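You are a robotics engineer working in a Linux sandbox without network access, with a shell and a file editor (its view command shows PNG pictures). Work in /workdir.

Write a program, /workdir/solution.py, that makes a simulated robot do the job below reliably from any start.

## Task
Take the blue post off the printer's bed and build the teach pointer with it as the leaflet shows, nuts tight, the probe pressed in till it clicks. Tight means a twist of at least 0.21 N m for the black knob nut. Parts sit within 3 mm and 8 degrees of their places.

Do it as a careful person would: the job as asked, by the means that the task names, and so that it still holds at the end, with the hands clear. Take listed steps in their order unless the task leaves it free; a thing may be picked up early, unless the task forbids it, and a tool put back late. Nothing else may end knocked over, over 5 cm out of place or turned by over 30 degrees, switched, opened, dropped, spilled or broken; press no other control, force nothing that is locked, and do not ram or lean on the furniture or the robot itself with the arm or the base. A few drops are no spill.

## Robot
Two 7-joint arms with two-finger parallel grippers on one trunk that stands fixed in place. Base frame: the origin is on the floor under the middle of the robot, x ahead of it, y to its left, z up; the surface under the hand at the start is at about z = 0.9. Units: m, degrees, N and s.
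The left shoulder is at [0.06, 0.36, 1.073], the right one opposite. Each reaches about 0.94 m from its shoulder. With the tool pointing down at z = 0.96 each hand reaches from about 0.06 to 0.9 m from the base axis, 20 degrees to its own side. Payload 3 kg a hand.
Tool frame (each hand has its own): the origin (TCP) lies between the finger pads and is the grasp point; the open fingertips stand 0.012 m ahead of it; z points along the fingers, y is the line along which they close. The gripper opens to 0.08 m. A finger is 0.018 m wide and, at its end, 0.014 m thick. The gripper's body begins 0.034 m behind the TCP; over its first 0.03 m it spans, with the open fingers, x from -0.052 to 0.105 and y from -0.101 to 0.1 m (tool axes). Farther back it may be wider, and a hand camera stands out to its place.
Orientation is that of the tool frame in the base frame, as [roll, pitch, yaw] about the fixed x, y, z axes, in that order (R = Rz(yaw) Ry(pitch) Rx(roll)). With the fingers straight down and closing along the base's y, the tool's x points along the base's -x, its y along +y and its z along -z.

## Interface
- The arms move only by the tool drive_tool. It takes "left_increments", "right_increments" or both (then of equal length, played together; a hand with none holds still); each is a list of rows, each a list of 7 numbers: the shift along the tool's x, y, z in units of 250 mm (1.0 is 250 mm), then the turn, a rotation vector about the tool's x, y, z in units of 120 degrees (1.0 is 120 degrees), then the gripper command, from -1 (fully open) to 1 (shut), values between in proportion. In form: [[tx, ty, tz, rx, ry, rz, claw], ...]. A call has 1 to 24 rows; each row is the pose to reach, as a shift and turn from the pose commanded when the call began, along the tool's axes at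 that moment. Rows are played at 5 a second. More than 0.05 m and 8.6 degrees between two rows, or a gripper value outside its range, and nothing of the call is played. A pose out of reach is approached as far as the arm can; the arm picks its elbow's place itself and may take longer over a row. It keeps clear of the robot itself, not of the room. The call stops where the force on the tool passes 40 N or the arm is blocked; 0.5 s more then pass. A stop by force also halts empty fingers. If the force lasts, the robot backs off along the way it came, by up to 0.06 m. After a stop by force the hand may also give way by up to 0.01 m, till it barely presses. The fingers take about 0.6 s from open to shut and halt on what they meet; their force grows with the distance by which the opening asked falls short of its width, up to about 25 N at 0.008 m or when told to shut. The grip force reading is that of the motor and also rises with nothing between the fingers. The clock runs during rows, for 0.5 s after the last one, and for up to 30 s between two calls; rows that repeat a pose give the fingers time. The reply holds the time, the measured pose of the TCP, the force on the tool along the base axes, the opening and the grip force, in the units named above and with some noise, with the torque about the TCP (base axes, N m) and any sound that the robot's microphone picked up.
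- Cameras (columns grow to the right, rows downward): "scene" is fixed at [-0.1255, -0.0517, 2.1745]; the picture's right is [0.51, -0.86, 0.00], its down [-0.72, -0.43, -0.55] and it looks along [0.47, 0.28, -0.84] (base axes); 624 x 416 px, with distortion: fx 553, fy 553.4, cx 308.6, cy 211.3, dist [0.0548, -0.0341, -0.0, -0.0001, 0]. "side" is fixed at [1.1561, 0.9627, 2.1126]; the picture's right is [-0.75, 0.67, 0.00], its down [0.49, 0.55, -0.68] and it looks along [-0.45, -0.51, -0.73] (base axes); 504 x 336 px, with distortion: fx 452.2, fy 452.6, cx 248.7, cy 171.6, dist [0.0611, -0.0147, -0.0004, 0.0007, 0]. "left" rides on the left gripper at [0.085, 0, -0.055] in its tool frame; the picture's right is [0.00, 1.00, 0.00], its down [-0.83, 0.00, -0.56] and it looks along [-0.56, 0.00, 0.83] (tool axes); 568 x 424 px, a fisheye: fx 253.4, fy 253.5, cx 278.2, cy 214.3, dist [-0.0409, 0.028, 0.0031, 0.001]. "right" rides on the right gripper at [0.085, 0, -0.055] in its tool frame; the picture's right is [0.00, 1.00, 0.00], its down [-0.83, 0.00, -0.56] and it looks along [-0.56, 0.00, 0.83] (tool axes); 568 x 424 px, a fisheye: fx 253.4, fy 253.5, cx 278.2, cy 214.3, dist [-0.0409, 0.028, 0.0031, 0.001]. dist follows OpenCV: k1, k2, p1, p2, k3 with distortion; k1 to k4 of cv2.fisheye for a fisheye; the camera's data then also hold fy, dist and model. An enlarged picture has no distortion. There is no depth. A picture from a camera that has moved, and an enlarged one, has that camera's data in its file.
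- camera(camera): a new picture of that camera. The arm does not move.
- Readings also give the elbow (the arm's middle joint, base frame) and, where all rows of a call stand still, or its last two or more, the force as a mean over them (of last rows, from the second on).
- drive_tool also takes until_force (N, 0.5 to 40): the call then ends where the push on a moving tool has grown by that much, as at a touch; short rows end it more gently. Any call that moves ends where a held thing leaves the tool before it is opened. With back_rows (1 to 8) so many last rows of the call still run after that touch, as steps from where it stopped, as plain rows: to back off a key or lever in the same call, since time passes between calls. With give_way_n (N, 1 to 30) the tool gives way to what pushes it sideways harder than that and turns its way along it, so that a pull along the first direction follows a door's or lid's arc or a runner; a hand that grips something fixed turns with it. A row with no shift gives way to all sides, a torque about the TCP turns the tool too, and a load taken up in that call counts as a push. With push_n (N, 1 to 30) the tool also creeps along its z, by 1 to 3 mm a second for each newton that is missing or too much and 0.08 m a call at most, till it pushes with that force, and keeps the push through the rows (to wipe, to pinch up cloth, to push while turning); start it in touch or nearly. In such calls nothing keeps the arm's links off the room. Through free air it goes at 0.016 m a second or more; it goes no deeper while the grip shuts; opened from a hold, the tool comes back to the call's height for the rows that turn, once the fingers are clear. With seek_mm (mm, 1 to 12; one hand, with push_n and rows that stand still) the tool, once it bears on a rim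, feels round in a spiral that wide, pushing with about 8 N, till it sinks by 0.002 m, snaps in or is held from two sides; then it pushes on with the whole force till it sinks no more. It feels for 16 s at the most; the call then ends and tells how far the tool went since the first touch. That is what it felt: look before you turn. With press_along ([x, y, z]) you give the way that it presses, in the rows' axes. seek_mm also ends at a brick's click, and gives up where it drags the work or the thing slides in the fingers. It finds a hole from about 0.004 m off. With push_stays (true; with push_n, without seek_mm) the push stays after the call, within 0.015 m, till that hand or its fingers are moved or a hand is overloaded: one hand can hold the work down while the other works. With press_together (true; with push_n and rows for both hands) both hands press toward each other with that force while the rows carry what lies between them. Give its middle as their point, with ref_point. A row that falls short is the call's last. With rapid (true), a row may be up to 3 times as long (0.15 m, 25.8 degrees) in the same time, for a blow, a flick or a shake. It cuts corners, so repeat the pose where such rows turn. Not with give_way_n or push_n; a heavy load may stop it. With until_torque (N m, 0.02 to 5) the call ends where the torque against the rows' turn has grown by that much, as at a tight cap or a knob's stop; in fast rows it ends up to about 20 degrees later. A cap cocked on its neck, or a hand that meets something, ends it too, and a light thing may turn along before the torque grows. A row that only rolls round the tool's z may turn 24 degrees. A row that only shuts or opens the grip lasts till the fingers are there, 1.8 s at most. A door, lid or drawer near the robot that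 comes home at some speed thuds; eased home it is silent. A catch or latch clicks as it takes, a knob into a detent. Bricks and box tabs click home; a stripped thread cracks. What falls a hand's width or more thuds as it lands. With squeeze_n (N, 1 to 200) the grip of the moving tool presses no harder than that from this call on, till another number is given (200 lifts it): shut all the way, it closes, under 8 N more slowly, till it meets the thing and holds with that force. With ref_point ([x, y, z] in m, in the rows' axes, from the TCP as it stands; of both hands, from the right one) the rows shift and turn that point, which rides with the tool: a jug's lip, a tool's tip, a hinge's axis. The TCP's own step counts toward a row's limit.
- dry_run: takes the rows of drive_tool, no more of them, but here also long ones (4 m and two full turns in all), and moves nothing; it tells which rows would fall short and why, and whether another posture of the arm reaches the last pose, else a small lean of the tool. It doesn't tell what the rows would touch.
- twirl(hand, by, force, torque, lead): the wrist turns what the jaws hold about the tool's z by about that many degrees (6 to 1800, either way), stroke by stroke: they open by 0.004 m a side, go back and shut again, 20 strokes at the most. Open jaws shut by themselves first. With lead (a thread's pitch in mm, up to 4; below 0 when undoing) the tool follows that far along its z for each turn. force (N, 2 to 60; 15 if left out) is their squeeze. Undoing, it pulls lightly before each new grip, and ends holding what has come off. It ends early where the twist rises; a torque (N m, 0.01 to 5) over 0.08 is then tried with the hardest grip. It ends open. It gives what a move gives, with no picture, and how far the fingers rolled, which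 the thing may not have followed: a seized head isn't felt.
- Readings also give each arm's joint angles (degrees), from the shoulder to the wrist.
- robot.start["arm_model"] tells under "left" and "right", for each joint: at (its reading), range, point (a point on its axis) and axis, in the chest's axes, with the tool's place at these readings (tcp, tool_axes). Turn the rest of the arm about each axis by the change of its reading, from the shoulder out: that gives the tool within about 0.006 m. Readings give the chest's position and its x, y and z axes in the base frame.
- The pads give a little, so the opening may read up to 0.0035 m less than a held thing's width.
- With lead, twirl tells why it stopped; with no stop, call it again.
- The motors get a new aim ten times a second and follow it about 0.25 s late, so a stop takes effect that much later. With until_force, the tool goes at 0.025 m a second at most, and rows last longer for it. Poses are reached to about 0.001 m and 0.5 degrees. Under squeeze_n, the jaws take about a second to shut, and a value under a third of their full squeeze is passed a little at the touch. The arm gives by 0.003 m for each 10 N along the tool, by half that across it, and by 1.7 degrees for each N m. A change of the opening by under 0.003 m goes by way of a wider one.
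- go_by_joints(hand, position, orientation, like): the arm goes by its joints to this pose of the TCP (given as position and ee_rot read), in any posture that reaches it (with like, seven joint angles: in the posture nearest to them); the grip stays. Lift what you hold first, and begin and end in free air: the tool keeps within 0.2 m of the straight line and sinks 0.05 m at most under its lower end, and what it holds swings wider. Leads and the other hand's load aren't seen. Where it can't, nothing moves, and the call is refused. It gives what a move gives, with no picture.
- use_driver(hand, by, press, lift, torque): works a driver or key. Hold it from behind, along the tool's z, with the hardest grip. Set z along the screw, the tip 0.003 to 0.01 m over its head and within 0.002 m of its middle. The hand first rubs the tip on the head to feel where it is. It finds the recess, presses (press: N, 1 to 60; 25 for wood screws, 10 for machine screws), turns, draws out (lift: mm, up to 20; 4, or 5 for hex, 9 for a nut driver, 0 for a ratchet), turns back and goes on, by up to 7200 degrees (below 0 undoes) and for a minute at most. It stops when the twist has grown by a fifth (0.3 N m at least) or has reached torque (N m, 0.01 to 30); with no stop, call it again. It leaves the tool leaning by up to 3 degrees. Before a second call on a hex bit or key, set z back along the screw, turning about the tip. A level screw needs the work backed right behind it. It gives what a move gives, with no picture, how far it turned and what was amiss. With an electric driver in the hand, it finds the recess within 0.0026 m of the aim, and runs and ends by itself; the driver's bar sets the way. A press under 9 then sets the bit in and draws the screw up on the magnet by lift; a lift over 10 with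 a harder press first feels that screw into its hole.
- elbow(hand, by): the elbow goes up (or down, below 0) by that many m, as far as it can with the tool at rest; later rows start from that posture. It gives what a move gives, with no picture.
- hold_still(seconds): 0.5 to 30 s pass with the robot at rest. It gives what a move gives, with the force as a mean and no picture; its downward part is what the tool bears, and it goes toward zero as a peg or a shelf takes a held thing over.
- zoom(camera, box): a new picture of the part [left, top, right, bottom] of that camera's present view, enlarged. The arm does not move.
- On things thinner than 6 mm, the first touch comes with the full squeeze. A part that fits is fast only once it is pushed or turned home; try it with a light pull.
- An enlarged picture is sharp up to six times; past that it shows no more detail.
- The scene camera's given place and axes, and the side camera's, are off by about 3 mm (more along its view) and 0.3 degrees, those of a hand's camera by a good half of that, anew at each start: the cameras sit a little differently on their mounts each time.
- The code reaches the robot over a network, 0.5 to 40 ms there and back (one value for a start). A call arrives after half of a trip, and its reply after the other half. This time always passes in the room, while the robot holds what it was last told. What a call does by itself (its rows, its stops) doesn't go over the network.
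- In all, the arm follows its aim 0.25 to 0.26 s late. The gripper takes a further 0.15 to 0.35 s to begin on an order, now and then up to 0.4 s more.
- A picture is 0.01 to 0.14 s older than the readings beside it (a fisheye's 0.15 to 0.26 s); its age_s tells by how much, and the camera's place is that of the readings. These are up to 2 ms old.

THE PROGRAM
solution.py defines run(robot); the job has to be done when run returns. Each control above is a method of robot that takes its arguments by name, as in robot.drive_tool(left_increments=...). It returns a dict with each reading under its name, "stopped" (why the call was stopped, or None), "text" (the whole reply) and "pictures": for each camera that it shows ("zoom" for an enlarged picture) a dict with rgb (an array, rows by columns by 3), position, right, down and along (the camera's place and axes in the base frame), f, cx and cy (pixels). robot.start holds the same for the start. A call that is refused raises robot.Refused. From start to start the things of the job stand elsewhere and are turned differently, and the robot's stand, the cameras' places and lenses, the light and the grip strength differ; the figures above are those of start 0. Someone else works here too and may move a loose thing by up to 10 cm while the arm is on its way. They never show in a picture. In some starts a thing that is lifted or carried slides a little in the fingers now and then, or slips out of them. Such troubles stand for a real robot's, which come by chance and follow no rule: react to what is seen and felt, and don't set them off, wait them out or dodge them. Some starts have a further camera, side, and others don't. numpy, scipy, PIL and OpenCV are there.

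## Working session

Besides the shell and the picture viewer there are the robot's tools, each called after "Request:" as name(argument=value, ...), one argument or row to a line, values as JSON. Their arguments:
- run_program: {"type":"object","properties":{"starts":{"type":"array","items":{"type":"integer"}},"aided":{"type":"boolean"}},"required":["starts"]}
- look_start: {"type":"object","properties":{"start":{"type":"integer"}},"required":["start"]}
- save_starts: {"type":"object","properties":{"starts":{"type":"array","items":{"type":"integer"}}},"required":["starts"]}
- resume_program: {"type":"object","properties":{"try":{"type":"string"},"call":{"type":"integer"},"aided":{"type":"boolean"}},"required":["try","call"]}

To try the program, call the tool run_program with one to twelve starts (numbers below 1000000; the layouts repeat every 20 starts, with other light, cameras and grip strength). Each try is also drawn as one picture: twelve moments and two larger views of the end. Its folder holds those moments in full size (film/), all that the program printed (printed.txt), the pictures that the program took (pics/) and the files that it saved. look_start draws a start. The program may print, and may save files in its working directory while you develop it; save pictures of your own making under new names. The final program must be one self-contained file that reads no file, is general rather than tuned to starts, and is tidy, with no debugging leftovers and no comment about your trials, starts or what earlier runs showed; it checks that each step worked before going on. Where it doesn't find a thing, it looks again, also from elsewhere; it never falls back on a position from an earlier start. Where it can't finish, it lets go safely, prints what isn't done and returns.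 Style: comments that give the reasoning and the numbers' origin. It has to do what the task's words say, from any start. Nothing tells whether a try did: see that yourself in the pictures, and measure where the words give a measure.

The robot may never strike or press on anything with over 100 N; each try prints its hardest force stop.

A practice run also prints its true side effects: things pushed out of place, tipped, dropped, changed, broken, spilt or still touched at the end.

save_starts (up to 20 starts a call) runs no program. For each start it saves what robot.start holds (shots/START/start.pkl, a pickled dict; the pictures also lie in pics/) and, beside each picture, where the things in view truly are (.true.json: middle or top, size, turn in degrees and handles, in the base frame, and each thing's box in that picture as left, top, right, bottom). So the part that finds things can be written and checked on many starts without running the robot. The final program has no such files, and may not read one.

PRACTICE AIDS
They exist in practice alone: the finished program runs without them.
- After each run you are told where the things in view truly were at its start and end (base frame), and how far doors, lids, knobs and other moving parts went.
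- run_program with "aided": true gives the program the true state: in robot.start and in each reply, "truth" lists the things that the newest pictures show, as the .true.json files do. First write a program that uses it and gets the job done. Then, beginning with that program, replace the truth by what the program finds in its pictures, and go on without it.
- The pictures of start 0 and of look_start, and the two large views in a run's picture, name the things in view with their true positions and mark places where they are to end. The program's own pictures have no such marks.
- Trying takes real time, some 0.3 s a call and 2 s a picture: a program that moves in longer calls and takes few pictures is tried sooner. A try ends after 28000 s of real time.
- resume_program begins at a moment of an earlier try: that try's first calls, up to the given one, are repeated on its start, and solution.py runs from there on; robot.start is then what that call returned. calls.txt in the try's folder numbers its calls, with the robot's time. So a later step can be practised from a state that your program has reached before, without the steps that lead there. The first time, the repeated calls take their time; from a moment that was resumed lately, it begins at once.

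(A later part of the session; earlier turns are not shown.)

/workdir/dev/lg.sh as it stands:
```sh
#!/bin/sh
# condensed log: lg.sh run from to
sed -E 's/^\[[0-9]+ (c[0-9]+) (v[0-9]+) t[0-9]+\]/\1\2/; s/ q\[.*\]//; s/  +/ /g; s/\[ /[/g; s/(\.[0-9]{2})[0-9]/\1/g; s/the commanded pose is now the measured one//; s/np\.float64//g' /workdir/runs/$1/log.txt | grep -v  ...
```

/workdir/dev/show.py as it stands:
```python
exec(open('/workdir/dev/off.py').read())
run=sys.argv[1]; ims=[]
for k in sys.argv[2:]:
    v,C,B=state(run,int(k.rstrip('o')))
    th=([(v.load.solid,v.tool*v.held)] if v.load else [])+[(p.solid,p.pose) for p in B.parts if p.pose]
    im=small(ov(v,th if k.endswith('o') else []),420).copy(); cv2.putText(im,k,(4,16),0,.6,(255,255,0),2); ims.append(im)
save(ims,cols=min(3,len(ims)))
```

View /tmp/m.png

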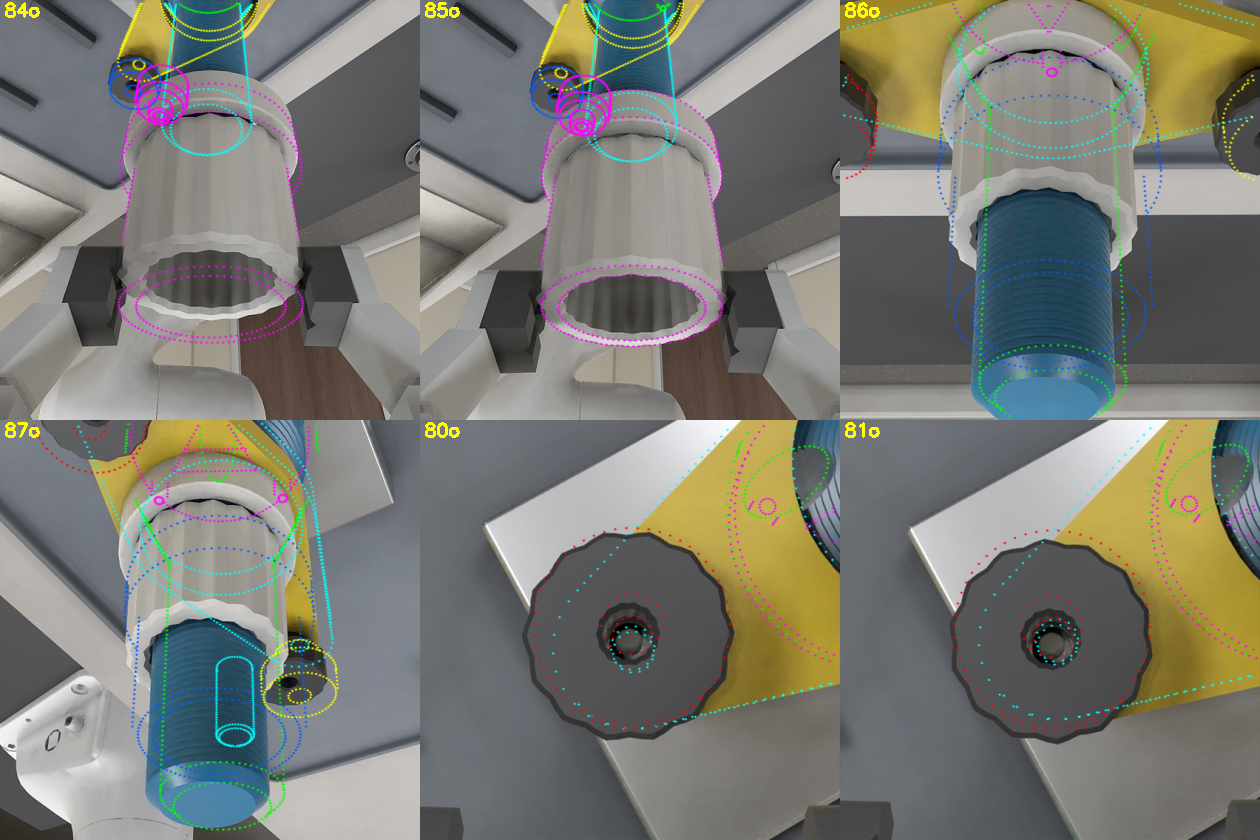

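```bash
cd /workdir; ls old runs; cat dev/exp.py; for r in runs/01[5-9]* runs/02[0-7]*; do echo == $r $(wc -l < $r/printed.txt) $(grep -ci "torque\|stroke" $r/solution.py); done
```

```text
old:
dbg1.py
src1
src2

runs:
002_start4
003_start4
004_start4
005_start4
006_start4
007_start4
008_start4
009_start4
010_start4
011_start4
012_start4
013_start4
014_start4
015_start4
016_start4
017_start4
018_start4
019_start4
020_start4
021_start4
022_start4
023_start4
024_start4
025_start4
026_start4
027_start4
028_start0
028_start1
028_start11
028_start4
029_start1
029_start10
030_start1
030_start10
030_start13
030_start5
def keep(view,name):
    COUNT[0]+=1
    pickle.dump(dict(picture=view.picture,tool=(view.tool.p,view.tool.R),opening=view.opening,mount=(view.arm.mount.p,view.arm.mount.R),side=view.arm.side,poses=[]),open(f'v{COUNT[0]:03d}_{name}.pkl','wb'))
def run(robot):
    L,R=Arm(robot,'left'),Arm(robot,'right')
    T=[t for t in robot.start['truth'] if t['name']=='clamp yoke'][0]
    S=np.array([T['centre'][0]-.035,T['centre'][1]-.16,.904])
    for a in (R,L):
        a.move(Pose([.36,*a.aim.p[1:]],a.aim.R))
    R.move(tool_pose([.36,-.42,1.3]))
    L.move(tool_pose([.36,.05,1.28])); L.wait()
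    keep(L.look(),'first')
    fing=np.array([[x,y,z] for x in(-.01,.012) for y in(-.06,.06) for z in(.012,-.02)])
    keep(L.zoom(L.pose(fing),0.002),'fingers')
    keep(L.zoom(upright(S)(STAND.corners)),'stand')
    def station(a,y):
        c=S+[0,y,0]
        a.move(a.viewpoint(c,.36,0,73,-12)); a.wait()
        keep(a.zoom(c+np.array([[x,yy,0] for x in(-.16,.17) for yy in(-.2,.2)]),0),'survey')
    station(L,.05)
    keep(L.zoom(S+np.array([[x,y,z] for x in(.24,.43) for y in(-.11,.11) for z in(.08,.23)]),0),'bed')
    station(L,.2)
    keep(L.look(),'wide')
    keep(L.zoom(S+np.array([[x,y,z] for x,z in((-.11,0),(.085,.265)) for y in(.3,.5)]),0),'leaflet')
    L.move(L.aim.raised(.08)); L.move(tool_pose([.3,.58,1.33]))
    station(R,-.3)
    keep(R.zoom(R.pose(fing),0.002),'fingers')
    station(R,-.12)
    keep(R.look(),'wide')
    print(robot.hold_still(seconds=.5)['clock'])
== runs/015_start4 17 1
== runs/016_start4 15 3
== runs/017_start4 51 3
== runs/018_start4 21 7
== runs/019_start4 10 2
== runs/020_start4 30 3
== runs/021_start4 21 1
== runs/022_start4 11 1
== runs/023_start4 24 1
== runs/024_start4 19 1
== runs/025_start4 20 1
== runs/026_start4 30 1
== runs/027_start4 14 1
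```

```bash
cd /workdir; sed -n 405,437p runs/030_start1/calls.txt | cut -c1-200; tail -30 runs/030_start1/printed.txt | cut -c1-250
```

```text
405 710.2 s drive_tool
406 711.6 s drive_tool
407 714.7 s drive_tool
408 716.4 s drive_tool
409 718.4 s drive_tool
410 719.7 s drive_tool
411 722.9 s drive_tool
412 724.2 s drive_tool
413 726.8 s drive_tool
414 729.0 s go_by_joints
415 730.0 s drive_tool
416 731.0 s hold_still
417 731.0 s zoom
418 732.1 s drive_tool
419 734.6 s drive_tool
420 736.2 s drive_tool
421 737.5 s drive_tool
422 740.6 s drive_tool
423 741.7 s drive_tool
424 743.7 s drive_tool
425 745.0 s drive_tool
426 748.1 s drive_tool
427 749.4 s drive_tool
428 751.4 s drive_tool
429 752.7 s drive_tool
430 755.8 s drive_tool
431 757.4 s drive_tool
432 759.3 s drive_tool
433 760.7 s drive_tool
434 763.8 s drive_tool
435 764.9 s drive_tool
436 767.4 s drive_tool
437 776.5 s go_by_joints
Trouble: the yoke is not to be made out in the fingers
Trouble: there is no room for the hand at the yoke
Trouble: there is no place for the yoke as it is held
Trouble: there is no place for the yoke as it is held
Trouble: the knob nut is not to be made out in the fingers
Trouble: the fingers did not close on the collar
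Trouble: the collar cannot be gripped where it is
Trouble: the collar was not found
Trouble: the collar cannot be gripped where it is
Trouble: the collar cannot be gripped where it is
Trouble: the collar cannot be gripped where it is
Trouble: the collar cannot be gripped where it is
Trouble: the collar cannot be gripped where it is
Trouble: giving up
Not built in: collar, cap, probe, guard
```

```bash
cd /workdir; for r in 016 017 018; do echo == $r; cut -c1-200 runs/${r}_start4/printed.txt | tail -32; done; sed -n '/^def run/,$p' runs/018_start4/solution.py | tail -50
```

```text
== 016
r first t=314.6 [ 550.3  -28.4 1006.6] F [-2.4 -2.  -3.4] T [-0.01, 0.02, -0.01] w 0.027 22.1 [ 17   4  16 131  12  24 -27] 
   NUT {'centre': [0.55, -0.029, 0.998], 'yaw': 27.0, 'tilt': 0, 'foot_top_z': [0.988, 1.007]}
   NUT {'centre': [0.55, -0.029, 0.998], 'yaw': 27.0, 'tilt': 0, 'foot_top_z': [0.988, 1.007]}
r shut t=319.7 [ 549.8  -28.3 1006.5] F [-2.7 -2.5  0.2] T [-0.03, 0.02, 0.01] w 0.0266 21.7 [   8   15   22  111   19   61 -110] 
r turned t=323.4 [ 550.6  -28.3 1006.3] F [-1.1 -0.5 -2.8] T [0.06, -0.04, -0.01] w 0.0266 22.5 [ 17   4  17 131  12  24 -27] 
   NUT {'centre': [0.55, -0.029, 0.997], 'yaw': -53.0, 'tilt': 0, 'foot_top_z': [0.988, 1.007]}
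r shut t=329.0 [ 550.1  -28.7 1006.4] F [-2.1 -0.2  0.3] T [0.0, 0.04, -0.03] w 0.0269 22.0 [   8   15   22  110   19   62 -111] 
r turned t=332.7 [ 550.3  -28.6 1006.3] F [ 1.2 -1.9  0.5] T [-0.09, 0.0, 0.0] w 0.0269 21.8 [ 17   4  17 131  12  24 -26] 
   NUT {'centre': [0.55, -0.029, 0.997], 'yaw': -133.0, 'tilt': 0, 'foot_top_z': [0.988, 1.007]}
r shut t=338.7 [ 550.   -28.8 1006.2] F [-1.6 -1.2  0.2] T [0.0, -0.02, 0.03] w 0.0272 21.4 [   8   15   22  111   19   61 -110] 
r turned t=341.6 [ 550.6  -28.6 1006.3] F [ 1.3 -1.3 -0.6] T [0.01, 0.03, -0.04] w 0.0273 22.0 [ 16   5  17 131  12  24 -27] 
   NUT {'centre': [0.55, -0.029, 0.997], 'yaw': 148.0, 'tilt': 0, 'foot_top_z': [0.987, 1.006]}
r shut t=346.6 [ 550.6  -29.1 1006.6] F [-1.9 -1.3  0.2] T [-0.02, 0.05, 0.02] w 0.0275 22.1 [   7   15   22  111   18   61 -110] 
r turned t=349.6 [ 549.9  -29.  1006.4] F [ 0.4 -0.3 -0.1] T [-0.01, 0.0, -0.06] w 0.0275 21.9 [ 16   4  18 131  13  24 -27] 
   NUT {'centre': [0.55, -0.029, 0.997], 'yaw': 68.0, 'tilt': 0, 'foot_top_z': [0.987, 1.006]}
== 017
33 87.1 [-0.01 -0.06  0.1 ] [ 1.5 -0.6  0.5] None []
36 84.3 [0.01 0.06 0.09] [2.4 1.3 0.2] None []
39 81.1 [0.   0.09 0.16] [ 2.5 -0.7  2.5] None []
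42 77.8 [-0.07 -0.01  0.01] [ 1.6 -2.7  0.8] None []
45 74.8 [-0.02 -0.02  0.04] [ 1.6 -2.4  4.2] None []
48 72.0 [0.   0.08 0.16] [5.  0.4 0.3] None []
51 69.1 [-0.07 -0.09  0.11] [ 2.5 -1.5  0.6] None []
54 66.3 [0.   0.02 0.18] [ 3.1  0.7 -0.5] None []
57 63.2 [-0.03  0.03  0.21] [ 3.7 -0.9  0.2] None []
    [([0.55, -0.032, 0.992], 18.0, 0.982), ([0.55, 0.026, 0.946], -90.0, 0.904)]
clock: 530.8
left_position: [0.3492, 0.4488, 1.3008]
left_ee_rot: [179.8, -0.2, 150.2]
left_wrist_force: [-0.3, 0.1, 0.2]
left_mean force: [0.0, 0.11, -0.19]
left_torque: [-0.02, 0.01, -0.01]
left_gripper_width: 0.0452
left_grasp_force: 0.0
left_joint angles: [-10.0, -42.2, -3.9, 122.5, -3.0, 99.7, -43.2]
left_elbow: [-0.089, 0.3383, 1.3619]
right_position: [0.551, -0.029, 1.0006]
right_ee_rot: [-180.0, 20.0, -116.8]
right_wrist_force: [3.7, -0.9, 0.2]
right_mean force: [4.08, -0.5, 0.13]
right_torque: [-0.03, 0.03, 0.21]
right_gripper_width: 0.027
right_grasp_force: 22.0
right_joint angles: [-11.4, 8.0, 44.6, 128.2, 9.4, 29.2, -38.7]
right_elbow: [0.1707, -0.3242, 1.3797]
right joints allow a turn about the tool's z of: [160.0, -220.0]
chest position: [0.0002, 0.0002, 1.0728]
chest axes: [[1.0, 0.0, -0.0001], [0.0, 1.0, 0.0], [0.0001, 0.0, 1.0]]
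== 018
    [([0.551, -0.031, 0.992], 30.0, 0.982), ([0.551, 0.027, 0.946], -90.0, 0.904)]
every row is in reach ['stopped', 'text', 'every row is in reach', 'truth', 'pictures']
None
0.15 0.0 129.5 [-0.03, -0.05, -0.09] [-2.1 -2.3  1.5] 22.1 stopped in row 2 (right hand): the torque grew by the amount asked; the commanded pose is now the measured one
   [-0.1, 0.0, -0.07, -0.01, 0.09]
    [([0.551, -0.031, 0.992], 28.0, 0.982), ([0.551, 0.027, 0.946], -90.0, 0.904)]
0.2 0.02 128.5 [-0.01, -0.13, -0.13] [-1.7 -1.4  1.9] 21.9 stopped in row 3 (right hand): the torque grew by the amount asked; the commanded pose is now the measured one
   [-0.05, -0.06, -0.02, -0.05, -0.06]
    [([0.551, -0.031, 0.992], 26.0, 0.982), ([0.551, 0.027, 0.946], -90.0, 0.904)]
0.25 0.06 124.7 [0.06, -0.05, -0.03] [-1.2  0.  -0.9] 21.8 stopped in row 3 (right hand): the torque grew by the amount asked; the commanded pose is now the measured one
   [-0.13, -0.05, 0.02, -0.04, 0.1]
    [([0.551, -0.031, 0.992], 24.0, 0.982), ([0.551, 0.027, 0.946], -90.0, 0.904)]
0.3 -0.07 58.2 [0.02, 0.07, 0.12] [ 0.9 -0.9  0.4] 22.2 None
   [0.11, 0.08, 0.05, 0.05, 0.04]
    [([0.551, -0.031, 0.992], 20.0, 0.982), ([0.551, 0.027, 0.946], -90.0, 0.904)]
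0.35 -0.07 58.0 [0.06, -0.02, 0.21] [-3.3  2.7  1. ] 21.6 None
   [0.09, 0.09, 0.08, 0.04, 0.04]
    [([0.551, -0.032, 0.992], 18.0, 0.982), ([0.551, 0.026, 0.946], -91.0, 0.904)]
0.4 -0.01 58.2 [-0.04, -0.03, 0.19] [ 2.4 -1.4  0.4] 21.3 None
   [0.16, 0.14, 0.03, 0.04, 0.05]
    [([0.551, -0.032, 0.992], 16.0, 0.982), ([0.551, 0.026, 0.946], -91.0, 0.904)]
def run(robot):
    L,R=resume4(robot)
    c=np.array([.5507,-.0308,0])
    G=tool_pose([c[0],c[1],1.0],90,20)
    nutt(robot)
    try: print(tq(robot))
    except Exception as e: print(e)
    for lim in [.15,.2,.25,.3,.35,.4]:
        R.claw=1-2*.036/.08
        R.play([about(G,c,a) for a in np.linspace(R.yaw_of(R.aim)-90,40,12)[1:]]); R.set_opening(0); S=R.aim
        t0=R.reading('torque')[2]
        st=R.play([about(S,c,-a) for a in np.linspace(0,72,25)[1:]],until_torque=lim)
        print(lim,t0,round(R.yaw_of(R.pose),1),R.reading('torque'),R.force,R.reading('grasp_force'),st)
        ts=[]
        for i in range(5): R.wait(.5); ts.append(R.reading('torque')[2])
        print('  ',ts); nutt(robot)
        R.set_opening(.036)
    v=R.zoom(np.array([[c[0],c[1],.99]]),.03); show(v,'nut')
```

```bash
cd /workdir; for s in 10 13 5; do grep -h " stroke 0 " runs/030_start$s/log.txt | head -1 | awk '{print $NF}'; done; sh dev/lg.sh 030_start10 | sed -n '5,105p' | cut -c1-130
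```

```text
42.400
c41v15 stock yoke 0.60 (34.6 159.4 9.3 y-0.5 t1.4)
c41v15 stock pin adapter 0.59 (-50.7 189.7 0.0 y19.2 t0.0)
c41v15 stock cap 0.58 (-55.9 111.2 0.0 y-0.0 t0.0)
c41v15 stock guard 0.70 (-137.0 -157.0 -4.0 y-0.0 t0.0)
c41v15 stock collar 0.39 (3.8 -319.3 -4.0 y0.0 t0.0)
c41v15 stock probe 0.44 (30.0 -204.7 0.0 y0.4 t0.0)
c41v15 stock knob nut 0.64 (107.2 -159.0 -4.0 y-0.1 t0.0)
c41v15 stock knob nut 0.46 (-8.4 -171.5 0.0 y-0.0 t0.0)
c47v17 measured knob nut 0.78 (-8.1 -172.5 -0.2 y-0.0 t0.7)
c53v19 measured collar 0.57 (3.2 -319.9 -4.2 y0.0 t0.4)
c59v21 measured probe 0.78 (30.1 -205.2 -0.5 y0.4 t0.3)
c62v22 bed 0.77 (369.9 -17.5 -4.0 y0.3 t0.0) 0.60 (321.5 17.7 84.8 y0.3 t0.0)
c65v23 bed 0.61 (369.9 -17.5 -4.0 y0.3 t0.0) 0.60 (321.8 17.8 84.6 y0.3 t0.0)
c65v23 pick blue post False l c3.0 (320 18 201) yaw-3 lean45
c73v24 hover blue post 0.79 (320.0 18.7 84.2 y12.7 t1.4) [-1.92 0.67 -0.28]
c80v25 in hand blue post 0.66 (320.5 17.6 97.4 y12.7 t1.1) [0.86 -0.52 -0.47 -0.21 -0.36 -0.02]
c80v25 put blue post False l c2.0 (-68 -217 117) yaw-180 lean45
c86v26 in hand blue post 0.81 (-68.5 -216.5 26.5 y-165.4 t0.2) [-0.9 0.59 0.97 0.15 -0.06 -0.63]
c88v26 set down True [0.06 0.14 0.88]
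c90v26 pick pin adapter True r c1.0 (-51 190 16) yaw139 lean0
c101v27 hover pin adapter 0.70 (-50.3 189.8 0.0 y19.8 t0.0) [0.38 0.14 0. ]
c108v28 in hand pin adapter 0.72 (-50.5 189.2 13.7 y19.6 t0.5) [-0.23 -0.27 0.22 0.51 0.17 -0.19]
c108v28 put pin adapter True r c0.6 (0 0 42) yaw120 lean-1
c113v29 in hand pin adapter 0.78 (0.1 0.1 41.1 y-0.2 t0.5) [-0.33 0.37 -0.24 0.19 0.31 0.01]
c113v29 seat 0.66 (400.0 29.7 904.0 y-0.1 t0.0)
c115v29 slide pin adapter [0.65 -0.1 6.38] [0.8 0.2 1.1]
c118v30 in hand pin adapter 0.78 (0.4 0.1 40.8 y-0.3 t0.1) [-0.04 0.08 -0.11 0.06 0.01 -0.05]
c118v30 seat 0.65 (399.7 29.6 904.0 y-0.1 t0.0)
c120v30 slide pin adapter [-0.1 -0.23 6.27] [0. -0.1 0.7]
c123v31 in hand pin adapter 0.78 (0.0 -0.2 40.6 y-0.3 t0.1) [-0.03 0.06 -0.04 0.05 -0.03 -0.06]
c123v31 seat 0.66 (400.0 29.6 904.0 y-0.2 t0.0)
c125v31 slide pin adapter [0.07 0.31 6.43] [0.6 0. 0.6]
c128v32 in hand pin adapter 0.78 (0.1 0.1 40.2 y-0.4 t0.1) [-0. -0.01 -0. 0.01 0. -0.04]
c128v32 seat 0.69 (400.0 29.4 904.0 y-0.1 t0.0)
c130v32 slide pin adapter [-0.3 0.28 6.33] [-0.1 0.4 0.4]
c133v33 in hand pin adapter 0.77 (-0.2 0.4 40.7 y-0.3 t0.2) [0.01 -0.02 0.02 -0.01 0.05 0.05]
c133v33 seat 0.69 (399.9 29.7 904.0 y-0.2 t0.0)
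c135v33 slide pin adapter [-0.06 0.12 5.45] [0.2 0. -0.2]
c136v33 PRINT Trouble: the pin adapter does not go on
c136v33 put pin adapter False r c1.1 (-62 206 17) yaw135 lean-1
c141v34 in hand pin adapter 0.72 (-61.9 206.1 24.6 y14.8 t0.6) [0.23 -0.27 -0.15 -0.38 -0.3 0.05]
c143v34 set down True [0.93 0.52 -0.3 ]
c145v34 pick pin adapter True r c1.8 (-64 195 25) yaw76 lean-0
c151v35 hover pin adapter 0.81 (-61.3 206.2 0.0 y14.8 t0.0) [0.05 -0.43 0. ]
c158v36 in hand pin adapter 0.74 (-61.2 206.1 14.5 y14.9 t0.6) [0.24 0.06 0.11 -0.27 -0.57 0.15]
c158v36 put pin adapter True r c0.4 (-6 -11 51) yaw61 lean-0
c163v37 in hand pin adapter 0.77 (-0.4 0.1 40.0 y0.6 t2.0) [0.05 0.48 -1.49 -1.53 1.21 0.69]
c163v37 seat 0.47 (399.9 30.1 904.0 y-0.3 t0.0)
c165v37 slide pin adapter [0.25 0.17 -0.64] [-0.5 0.1 0.4]
c173v39 measured pin adapter 0.64 (-0.3 -0.5 25.7 y-0.1 t1.1)
c173v39 pick blue post True l c0.3 (-69 -217 118) yaw-165 lean0
c181v40 hover blue post 0.70 (-69.6 -216.3 0.0 y-164.6 t0.0) [-0.69 0.42 0. ]
c188v41 in hand blue post 0.85 (-70.2 -216.3 14.1 y-164.6 t0.3) [0.37 -0. 0.19 -0.29 -0.09 0.01]
c188v41 put blue post True l c0.1 (0 0 156) yaw-121 lean-0
c193v42 in hand blue post 0.87 (0.1 -0.3 56.1 y-120.5 t0.1) [0.03 0. -0.1 -0.01 0.06 -0.03]
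c193v42 seat 0.64 (-0.1 -0.5 25.7 y-0.1 t1.1)
c195v42 slide blue post [0.08 -0.49 -0.01] [0.5 0.5 1.1]
c204v44 measured blue post 0.69 (-0.5 -1.8 37.7 y-120.2 t0.3)
c204v44 pick yoke False r c6.6 (35 160 25) yaw89 lean-1
c216v45 hover yoke 0.95 (35.1 160.2 9.2 y-0.3 t0.3) [0.43 0.73 -0.11]
c223v46 in hand yoke 0.93 (35.1 160.4 23.7 y-0.4 t0.5) [-0.13 0.03 0.29 -0.01 -0.33 -0.03]
c223v46 put yoke False r c4.0 (-76 192 22) yaw-180 lean6
c228v47 in hand yoke 0.92 (-77.1 192.9 32.0 y90.3 t5.5) [-0.03 -0.07 0.02 -0.12 0.09 0.04]
c230v47 set down True [0.07 -0.11 -2.25]
c232v47 pick yoke False r c4.8 (-76 192 17) yaw-180 lean5
c237v48 hover yoke 0.94 (-77.2 192.2 3.9 y90.2 t4.3) [-0.12 0.24 -0.64]
c244v49 in hand yoke 0.92 (-78.0 192.3 44.1 y90.1 t4.3) [-0.17 -0.25 0.53 0.05 -0.42 -0.11]
c244v49 put yoke False r c4.1 (-76 192 19) yaw-179 lean6
c249v50 in hand yoke 0.93 (-77.3 191.8 32.4 y90.6 t5.4) [-0. -0.04 0.1 -0.13 -0.04 0.01]
c251v50 set down True [-0.33 0.62 -2.05]
c253v50 pick yoke False r c4.7 (-76 193 17) yaw-180 lean5
c258v51 hover yoke 0.96 (-77.3 193.0 3.9 y90.4 t4.3) [0.07 0.35 -0.84]
c265v52 in hand yoke 0.92 (-77.3 192.6 44.3 y90.5 t4.3) [0.16 0.1 0.26 0.06 -0.04 0.03]
c265v52 put yoke False r c4.1 (-76 192 18) yaw-180 lean5
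c270v53 in hand yoke 0.94 (-77.6 192.6 31.6 y90.3 t5.4) [0.02 -0.04 0.09 -0.13 0.01 -0.01]
c272v53 set down True [-0.07 0.79 -2.03]
c274v53 pick yoke False r c4.7 (-76 193 17) yaw-180 lean5
c279v54 hover yoke 0.96 (-77.2 193.0 3.9 y90.3 t4.2) [-0.02 0.1 -0.84]
c286v55 in hand yoke 0.92 (-77.3 193.1 44.3 y90.2 t4.3) [0.1 -0.35 0.63 0.07 -0.38 -0.07]
c286v55 put yoke False r c4.1 (-77 192 18) yaw-179 lean5
c291v56 in hand yoke 0.94 (-76.5 191.9 32.2 y90.2 t5.5) [0.02 -0.04 0.1 -0.13 0.02 -0.01]
c293v56 set down True [-0.06 0.55 -2.26]
c295v56 pick yoke False r c4.7 (-76 193 17) yaw-180 lean5
c300v57 hover yoke 0.95 (-77.5 192.5 4.1 y90.6 t4.3) [-0.35 -0.14 -0.41]
c307v58 in hand yoke 0.93 (-78.1 191.8 43.4 y90.6 t4.2) [-0.19 -0.46 0.48 0.05 0.35 0. ]
c307v58 put yoke False r c4.1 (-76 192 19) yaw-180 lean6
c312v59 in hand yoke 0.93 (-76.8 192.2 32.1 y90.2 t5.3) [-0.02 -0.04 0.11 -0.12 0.03 0. ]
c314v59 set down True [-0.19 0.45 -2.21]
c316v59 pick yoke False r c4.7 (-76 193 17) yaw-180 lean5
c321v60 hover yoke 0.95 (-77.3 192.6 4.0 y90.0 t4.2) [0. 0.08 -0.55]
c328v61 in hand yoke 0.93 (-77.1 192.9 43.7 y89.9 t4.4) [0.58 -0.4 0.38 0.01 -0.25 -0.05]
c328v61 put yoke False r c4.0 (-76 192 19) yaw-179 lean5
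c329v61 ! drive_tool stopped in row 4 (right hand): the held thing left the tool;  []
c329v61 PRINT Trouble: the yoke slipped out of the fingers
c346v69 stock probe 0.35 (29.9 -204.6 0.0 y0.4 t0.0)
c353v71 measured yoke 0.81 (-77.8 190.3 4.2 y88.5 t3.9)
c353v71 pick yoke False r c4.9 (-77 190 17) yaw-1 lean-4
c358v72 hover yoke 0.97 (-77.6 190.5 4.2 y88.7 t3.9) [0.24 0.17 -0.03]
c365v73 in hand yoke 0.94 (-77.1 190.2 42.6 y88.7 t3.8) [0.27 0.01 0.4 -0.05 -0.3 -0.01]
c365v73 put yoke False r c4.0 (-76 192 19) yaw1 lean-6
c370v74 in hand yoke 0.95 (-77.5 192.3 28.6 y90.3 t5.4) [-0.04 -0.31 -3.52 0.01 0.16 -0.1 ]
```

```bash
cd /workdir; sh dev/lg.sh 030_start10 | sed -n '106,400p' | grep -E "PRINT|!|END|slide" | cut -c1-130 | head -20; echo; sh dev/lg.sh 030_start13 | sed -n '5,112p' | cut -c1-130
```

```text
c447v84 ! drive_tool stopped in row 10 (right hand): the held thing left the tool;  []
c447v84 PRINT Trouble: the yoke slipped out of the fingers
c512v99 ! drive_tool stopped in row 3 (left hand): the held thing left the tool;  []
c512v99 PRINT Trouble: the yoke slipped out of the fingers
c677v131 PRINT Trouble: the yoke does not get to its place
c761v142 PRINT Trouble: the yoke slipped out of the fingers
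c762v142 ! go_by_joints stopped (left hand): the held thing left the tool;  []
c762v142 PRINT Trouble: the left arm did not get to [0.31 0.26 1.13]: stopped (left hand): the held thing left the tool; 
c801v154 ! go_by_joints stopped (left hand): the held thing left the tool;  ['heard: thud']
c801v154 PRINT Trouble: the yoke slipped out of the fingers
c825v164 PRINT Trouble: the yoke cannot be gripped where it is
c825v164 PRINT Trouble: giving up
c828v164 PRINT Not built in: yoke, knob nut, knob nut, collar, cap, probe, guard
c828v164 END

c39v15 stock yoke 0.63 (35.5 160.0 9.9 y0.4 t2.1)
c39v15 stock pin adapter 0.76 (-69.8 225.7 0.0 y-177.8 t0.0)
c39v15 stock cap 0.65 (121.5 27.3 -4.0 y0.0 t0.0)
c39v15 stock guard 0.70 (76.7 -163.8 0.0 y0.0 t0.0)
c39v15 stock collar 0.54 (-24.2 -296.7 -4.0 y0.0 t0.0)
c39v15 stock probe 0.47 (30.5 -205.2 0.0 y0.1 t0.0)
c39v15 stock knob nut 0.27 (-144.8 213.8 2.3 y179.5 t48.6)
c39v15 stock knob nut 0.29 (-145.7 45.7 2.2 y-179.9 t48.7)
c46v17 measured knob nut 0.29 (-151.7 222.6 -0.3 y179.6 t54.0)
c65v25 stock blue post 0 None
c65v25 stock knob nut 0.53 (67.3 -118.3 0.0 y0.0 t0.0)
c71v27 measured knob nut 0.76 (-93.6 -166.5 -0.4 y0.0 t0.8)
c77v29 measured knob nut 0.82 (67.5 -118.5 -0.9 y0.0 t0.6)
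c83v31 measured collar 0.56 (-24.0 -296.9 -4.4 y0.0 t0.6)
c90v33 measured probe 0.84 (30.5 -205.6 -0.4 y0.1 t0.3)
c93v34 bed 0.79 (348.1 5.1 -4.0 y-0.6 t0.0) 0.68 (309.4 -33.6 84.7 y-0.6 t0.0)
c96v35 bed 0.76 (348.1 5.1 -4.0 y-0.6 t0.0) 0.58 (309.0 -33.3 84.7 y-0.6 t0.0)
c96v35 pick blue post False l c4.1 (304 -31 205) yaw-21 lean45
c104v36 hover blue post 0.69 (308.2 -32.5 84.2 y8.6 t0.5) [-0.95 0.92 -0.51]
c111v37 in hand blue post 0.61 (308.2 -33.0 97.6 y9.0 t0.6) [-0.06 -0.01 -0.3 -0.78 -0.36 0.51]
c111v37 put blue post False l c1.8 (-26 -153 121) yaw-60 lean44
c116v38 in hand blue post 0.68 (-22.9 -156.7 25.3 y-29.9 t0.8) [1.45 -0.39 0.24 0.33 -0.55 -0.11]
c118v38 set down True [0.17 -0.1 0.37]
c120v38 pick pin adapter True r c1.4 (-63 215 25) yaw123 lean-0
c129v39 hover pin adapter 0.81 (-68.7 225.7 0.0 y-177.5 t0.0) [1.09 -0.08 0. ]
c136v40 in hand pin adapter 0.78 (-69.0 225.7 13.6 y-177.6 t0.3) [0.21 0.04 -0.37 -0.21 -0.21 -0.14]
c136v40 put pin adapter True r c0.6 (-7 10 51) yaw-59 lean-0
c141v41 in hand pin adapter 0.82 (0.3 -0.2 40.7 y-0.2 t0.3) [0.14 -0.29 0.04 -0.36 -0.11 -0.04]
c141v41 seat 0.66 (500.2 -19.9 904.0 y0.1 t0.0)
c143v41 slide pin adapter [-0.01 0.09 -0.37] [-0.3 0.4 0.3]
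c152v43 measured pin adapter 0.61 (-0.9 0.4 25.6 y0.3 t0.5)
c152v43 pick blue post True r c0.2 (-25 -156 118) yaw-15 lean0
c157v44 hover blue post 0.70 (-25.8 -155.5 0.0 y-29.4 t0.0) [-1.06 0.44 0. ]
c164v45 in hand blue post 0.77 (-26.1 -156.1 14.4 y-29.7 t0.3) [0.2 -0.12 0.03 -0.15 -0.19 -0.33]
c164v45 put blue post True r c0.1 (0 -0 155) yaw15 lean-0
c169v46 in hand blue post 0.77 (-0.3 -0.4 56.1 y-0.1 t0.1) [0.06 0.04 -0.12 -0.02 0.07 0.03]
c169v46 seat 0.65 (-0.4 0.7 25.6 y0.3 t0.5)
c171v46 slide blue post [-0.53 -0.28 0.02] [0.8 -0.1 0.2]
c182v48 measured blue post 0.58 (-0.6 0.5 38.2 y0.5 t0.3)
c182v48 pick yoke True l c4.1 (34 227 15) yaw-90 lean10
c190v49 hover yoke 0.89 (34.4 158.7 9.4 y-0.3 t0.3) [-0.51 -1.53 -0.49]
c197v50 in hand yoke 0.94 (34.2 157.3 23.4 y-0.9 t0.3) [-0.24 -0.76 0.49 -0.05 -0. -0.6 ]
c197v50 put yoke True l c1.5 (-0 67 75) yaw-89 lean8
c202v51 in hand yoke 0.92 (-0.3 -3.2 184.1 y0.1 t0.5) [0.05 -2.59 -1.13 0.63 0. 0.07]
c202v51 seat 0.85 (499.9 -20.3 904.0 y-0.3 t0.0)
c206v52 in hand yoke 0.77 (-0.7 -0.0 94.7 y-0.5 t0.3) [-0.02 0.42 0.04 0.21 0.02 -0.05]
c206v52 seat 0.69 (499.6 -20.4 904.0 y-0.4 t0.0)
c208v52 slide yoke [0.17 -0.12 15.82] [-0.1 0.4 0.9]
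c212v53 in hand yoke 0.92 (-0.5 0.0 185.0 y-0.4 t0.3) [0.03 0.07 0.15 -0.17 0. 0.05]
c212v53 seat 0.85 (499.8 -20.2 904.0 y-0.3 t0.0)
c216v54 in hand yoke 0.80 (-0.0 0.1 94.4 y-0.4 t0.1) [-0.04 0.25 -0.02 0.2 -0.01 -0.06]
c216v54 seat 0.70 (499.5 -20.3 904.0 y-0.4 t0.0)
c218v54 slide yoke [0.86 -0.08 16.08] [0.5 -0.2 1.9]
c222v55 in hand yoke 0.93 (-0.1 0.4 185.0 y-0.4 t0.3) [0.08 -0.09 0.08 -0.17 0.03 0.08]
c222v55 seat 0.84 (499.9 -20.3 904.0 y-0.3 t0.0)
c226v56 in hand yoke 0.76 (-0.1 0.3 94.0 y-0.4 t0.1) [-0.03 0.19 -0.06 0.21 0.02 -0.04]
c226v56 seat 0.68 (499.6 -20.4 904.0 y-0.4 t0.0)
c228v56 slide yoke [0.48 0.21 15.95] [0.2 -0.3 0.2]
c232v57 in hand yoke 0.93 (-0.3 0.2 185.2 y-0.3 t0.3) [0.04 -0.23 0.04 -0.17 -0. 0.06]
c232v57 seat 0.84 (499.3 -20.2 904.0 y-0.2 t0.0)
c236v58 in hand yoke 0.78 (0.1 0.5 94.5 y-0.4 t0.1) [-0.02 0.2 -0.04 0.21 0.03 -0.03]
c236v58 seat 0.70 (499.5 -20.5 904.0 y-0.4 t0.0)
c238v58 slide yoke [0. -0.55 3.78] [0.1 -0.6 0.5]
c242v59 in hand yoke 0.02 (0.1 -8.3 186.4 y-0.4 t11.8) [0.15 -8.83 1.73 11.8 -0.32 -0.02]
c242v59 PRINT Trouble: the yoke is not to be made out in the fingers
c242v59 put yoke False l c1.4 (-146 160 20) yaw1 lean3
c245v59 ! drive_tool stopped in row 11 (left hand): the held thing left the tool;  []
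c245v59 PRINT Trouble: the yoke slipped out of the fingers
c265v67 stock knob nut 0.36 (-94.1 -164.2 0.0 y-0.1 t0.0)
c273v69 measured yoke 0.71 (-29.2 174.2 16.4 y94.0 t16.3)
c273v69 pick yoke True r c1.2 (-92 172 39) yaw5 lean-2
c277v70 hover yoke 0.97 (-28.2 174.4 16.3 y94.2 t16.0) [0.98 0.2 -0.15]
c281v70 PRINT Trouble: the fingers met something on the way in
c287v72 measured yoke 0.72 (-29.4 174.4 16.7 y94.4 t17.1)
c287v72 pick yoke True r c2.2 (-92 172 40) yaw6 lean-3
c290v73 hover yoke 0.98 (-28.2 174.5 16.1 y94.2 t16.0) [1.14 0.03 -0.51]
c294v73 PRINT Trouble: the fingers met something on the way in
c300v75 measured yoke 0.74 (-29.5 174.5 16.4 y94.2 t17.0)
c300v75 pick yoke True l c2.7 (-92 172 40) yaw5 lean-3
c308v76 hover yoke 0.96 (-28.2 174.1 16.4 y93.6 t15.9) [1.37 -0.37 -0.04]
c312v76 PRINT Trouble: the fingers met something on the way in
c318v78 measured yoke 0.52 (-29.1 174.9 16.1 y93.4 t16.9)
c318v78 pick yoke True r c3.1 (-92 174 39) yaw4 lean-3
c326v79 hover yoke 0.98 (-28.0 174.9 16.0 y93.7 t15.9) [1.1 0. -0.1]
c330v79 PRINT Trouble: the fingers met something on the way in
c336v81 measured yoke 0.70 (-29.8 175.3 16.7 y93.4 t16.6)
c336v81 pick yoke True l c3.7 (-93 174 39) yaw5 lean-2
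c343v82 hover yoke 0.96 (-28.6 174.8 16.4 y93.0 t15.8) [1.21 -0.49 -0.29]
c347v82 PRINT Trouble: the fingers met something on the way in
c353v84 measured yoke 0.68 (-29.4 175.1 15.7 y92.9 t16.6)
c353v84 pick yoke True r c4.2 (-92 174 38) yaw4 lean-2
c361v85 hover yoke 0.97 (-28.0 175.5 15.9 y93.4 t15.8) [1.44 0.45 0.22]
c365v85 PRINT Trouble: the fingers met something on the way in
c371v87 measured yoke 0.73 (-29.6 175.6 16.5 y93.3 t16.9)
c371v87 pick yoke True l c4.7 (-92 174 40) yaw4 lean-2
c378v88 hover yoke 0.97 (-28.3 175.2 16.2 y92.6 t15.7) [1.3 -0.42 -0.38]
c382v88 PRINT Trouble: the fingers met something on the way in
c382v88 PRINT Trouble: giving up
c386v88 PRINT Not built in: yoke, knob nut, knob nut, collar, cap, probe, guard
c386v88 END
```

```bash
cd /workdir; export OMP_NUM_THREADS=1; grep -h " stroke 0 " runs/030_start5/log.txt | head -2; python3 dev/show.py 030_start13 58o 59o 62 64 69o 70o
```

```text
[1405 c567 v121 t1046] stroke 0 False [-0.04, -0.07, 0.04] [-3.  -1.8  0. ] 0.026 42.400
[1553 c604 v122 t1114] stroke 0 False [0.01, 0.0, -0.04] [-3.1  0.2  1.5] 0.027 41.600
```

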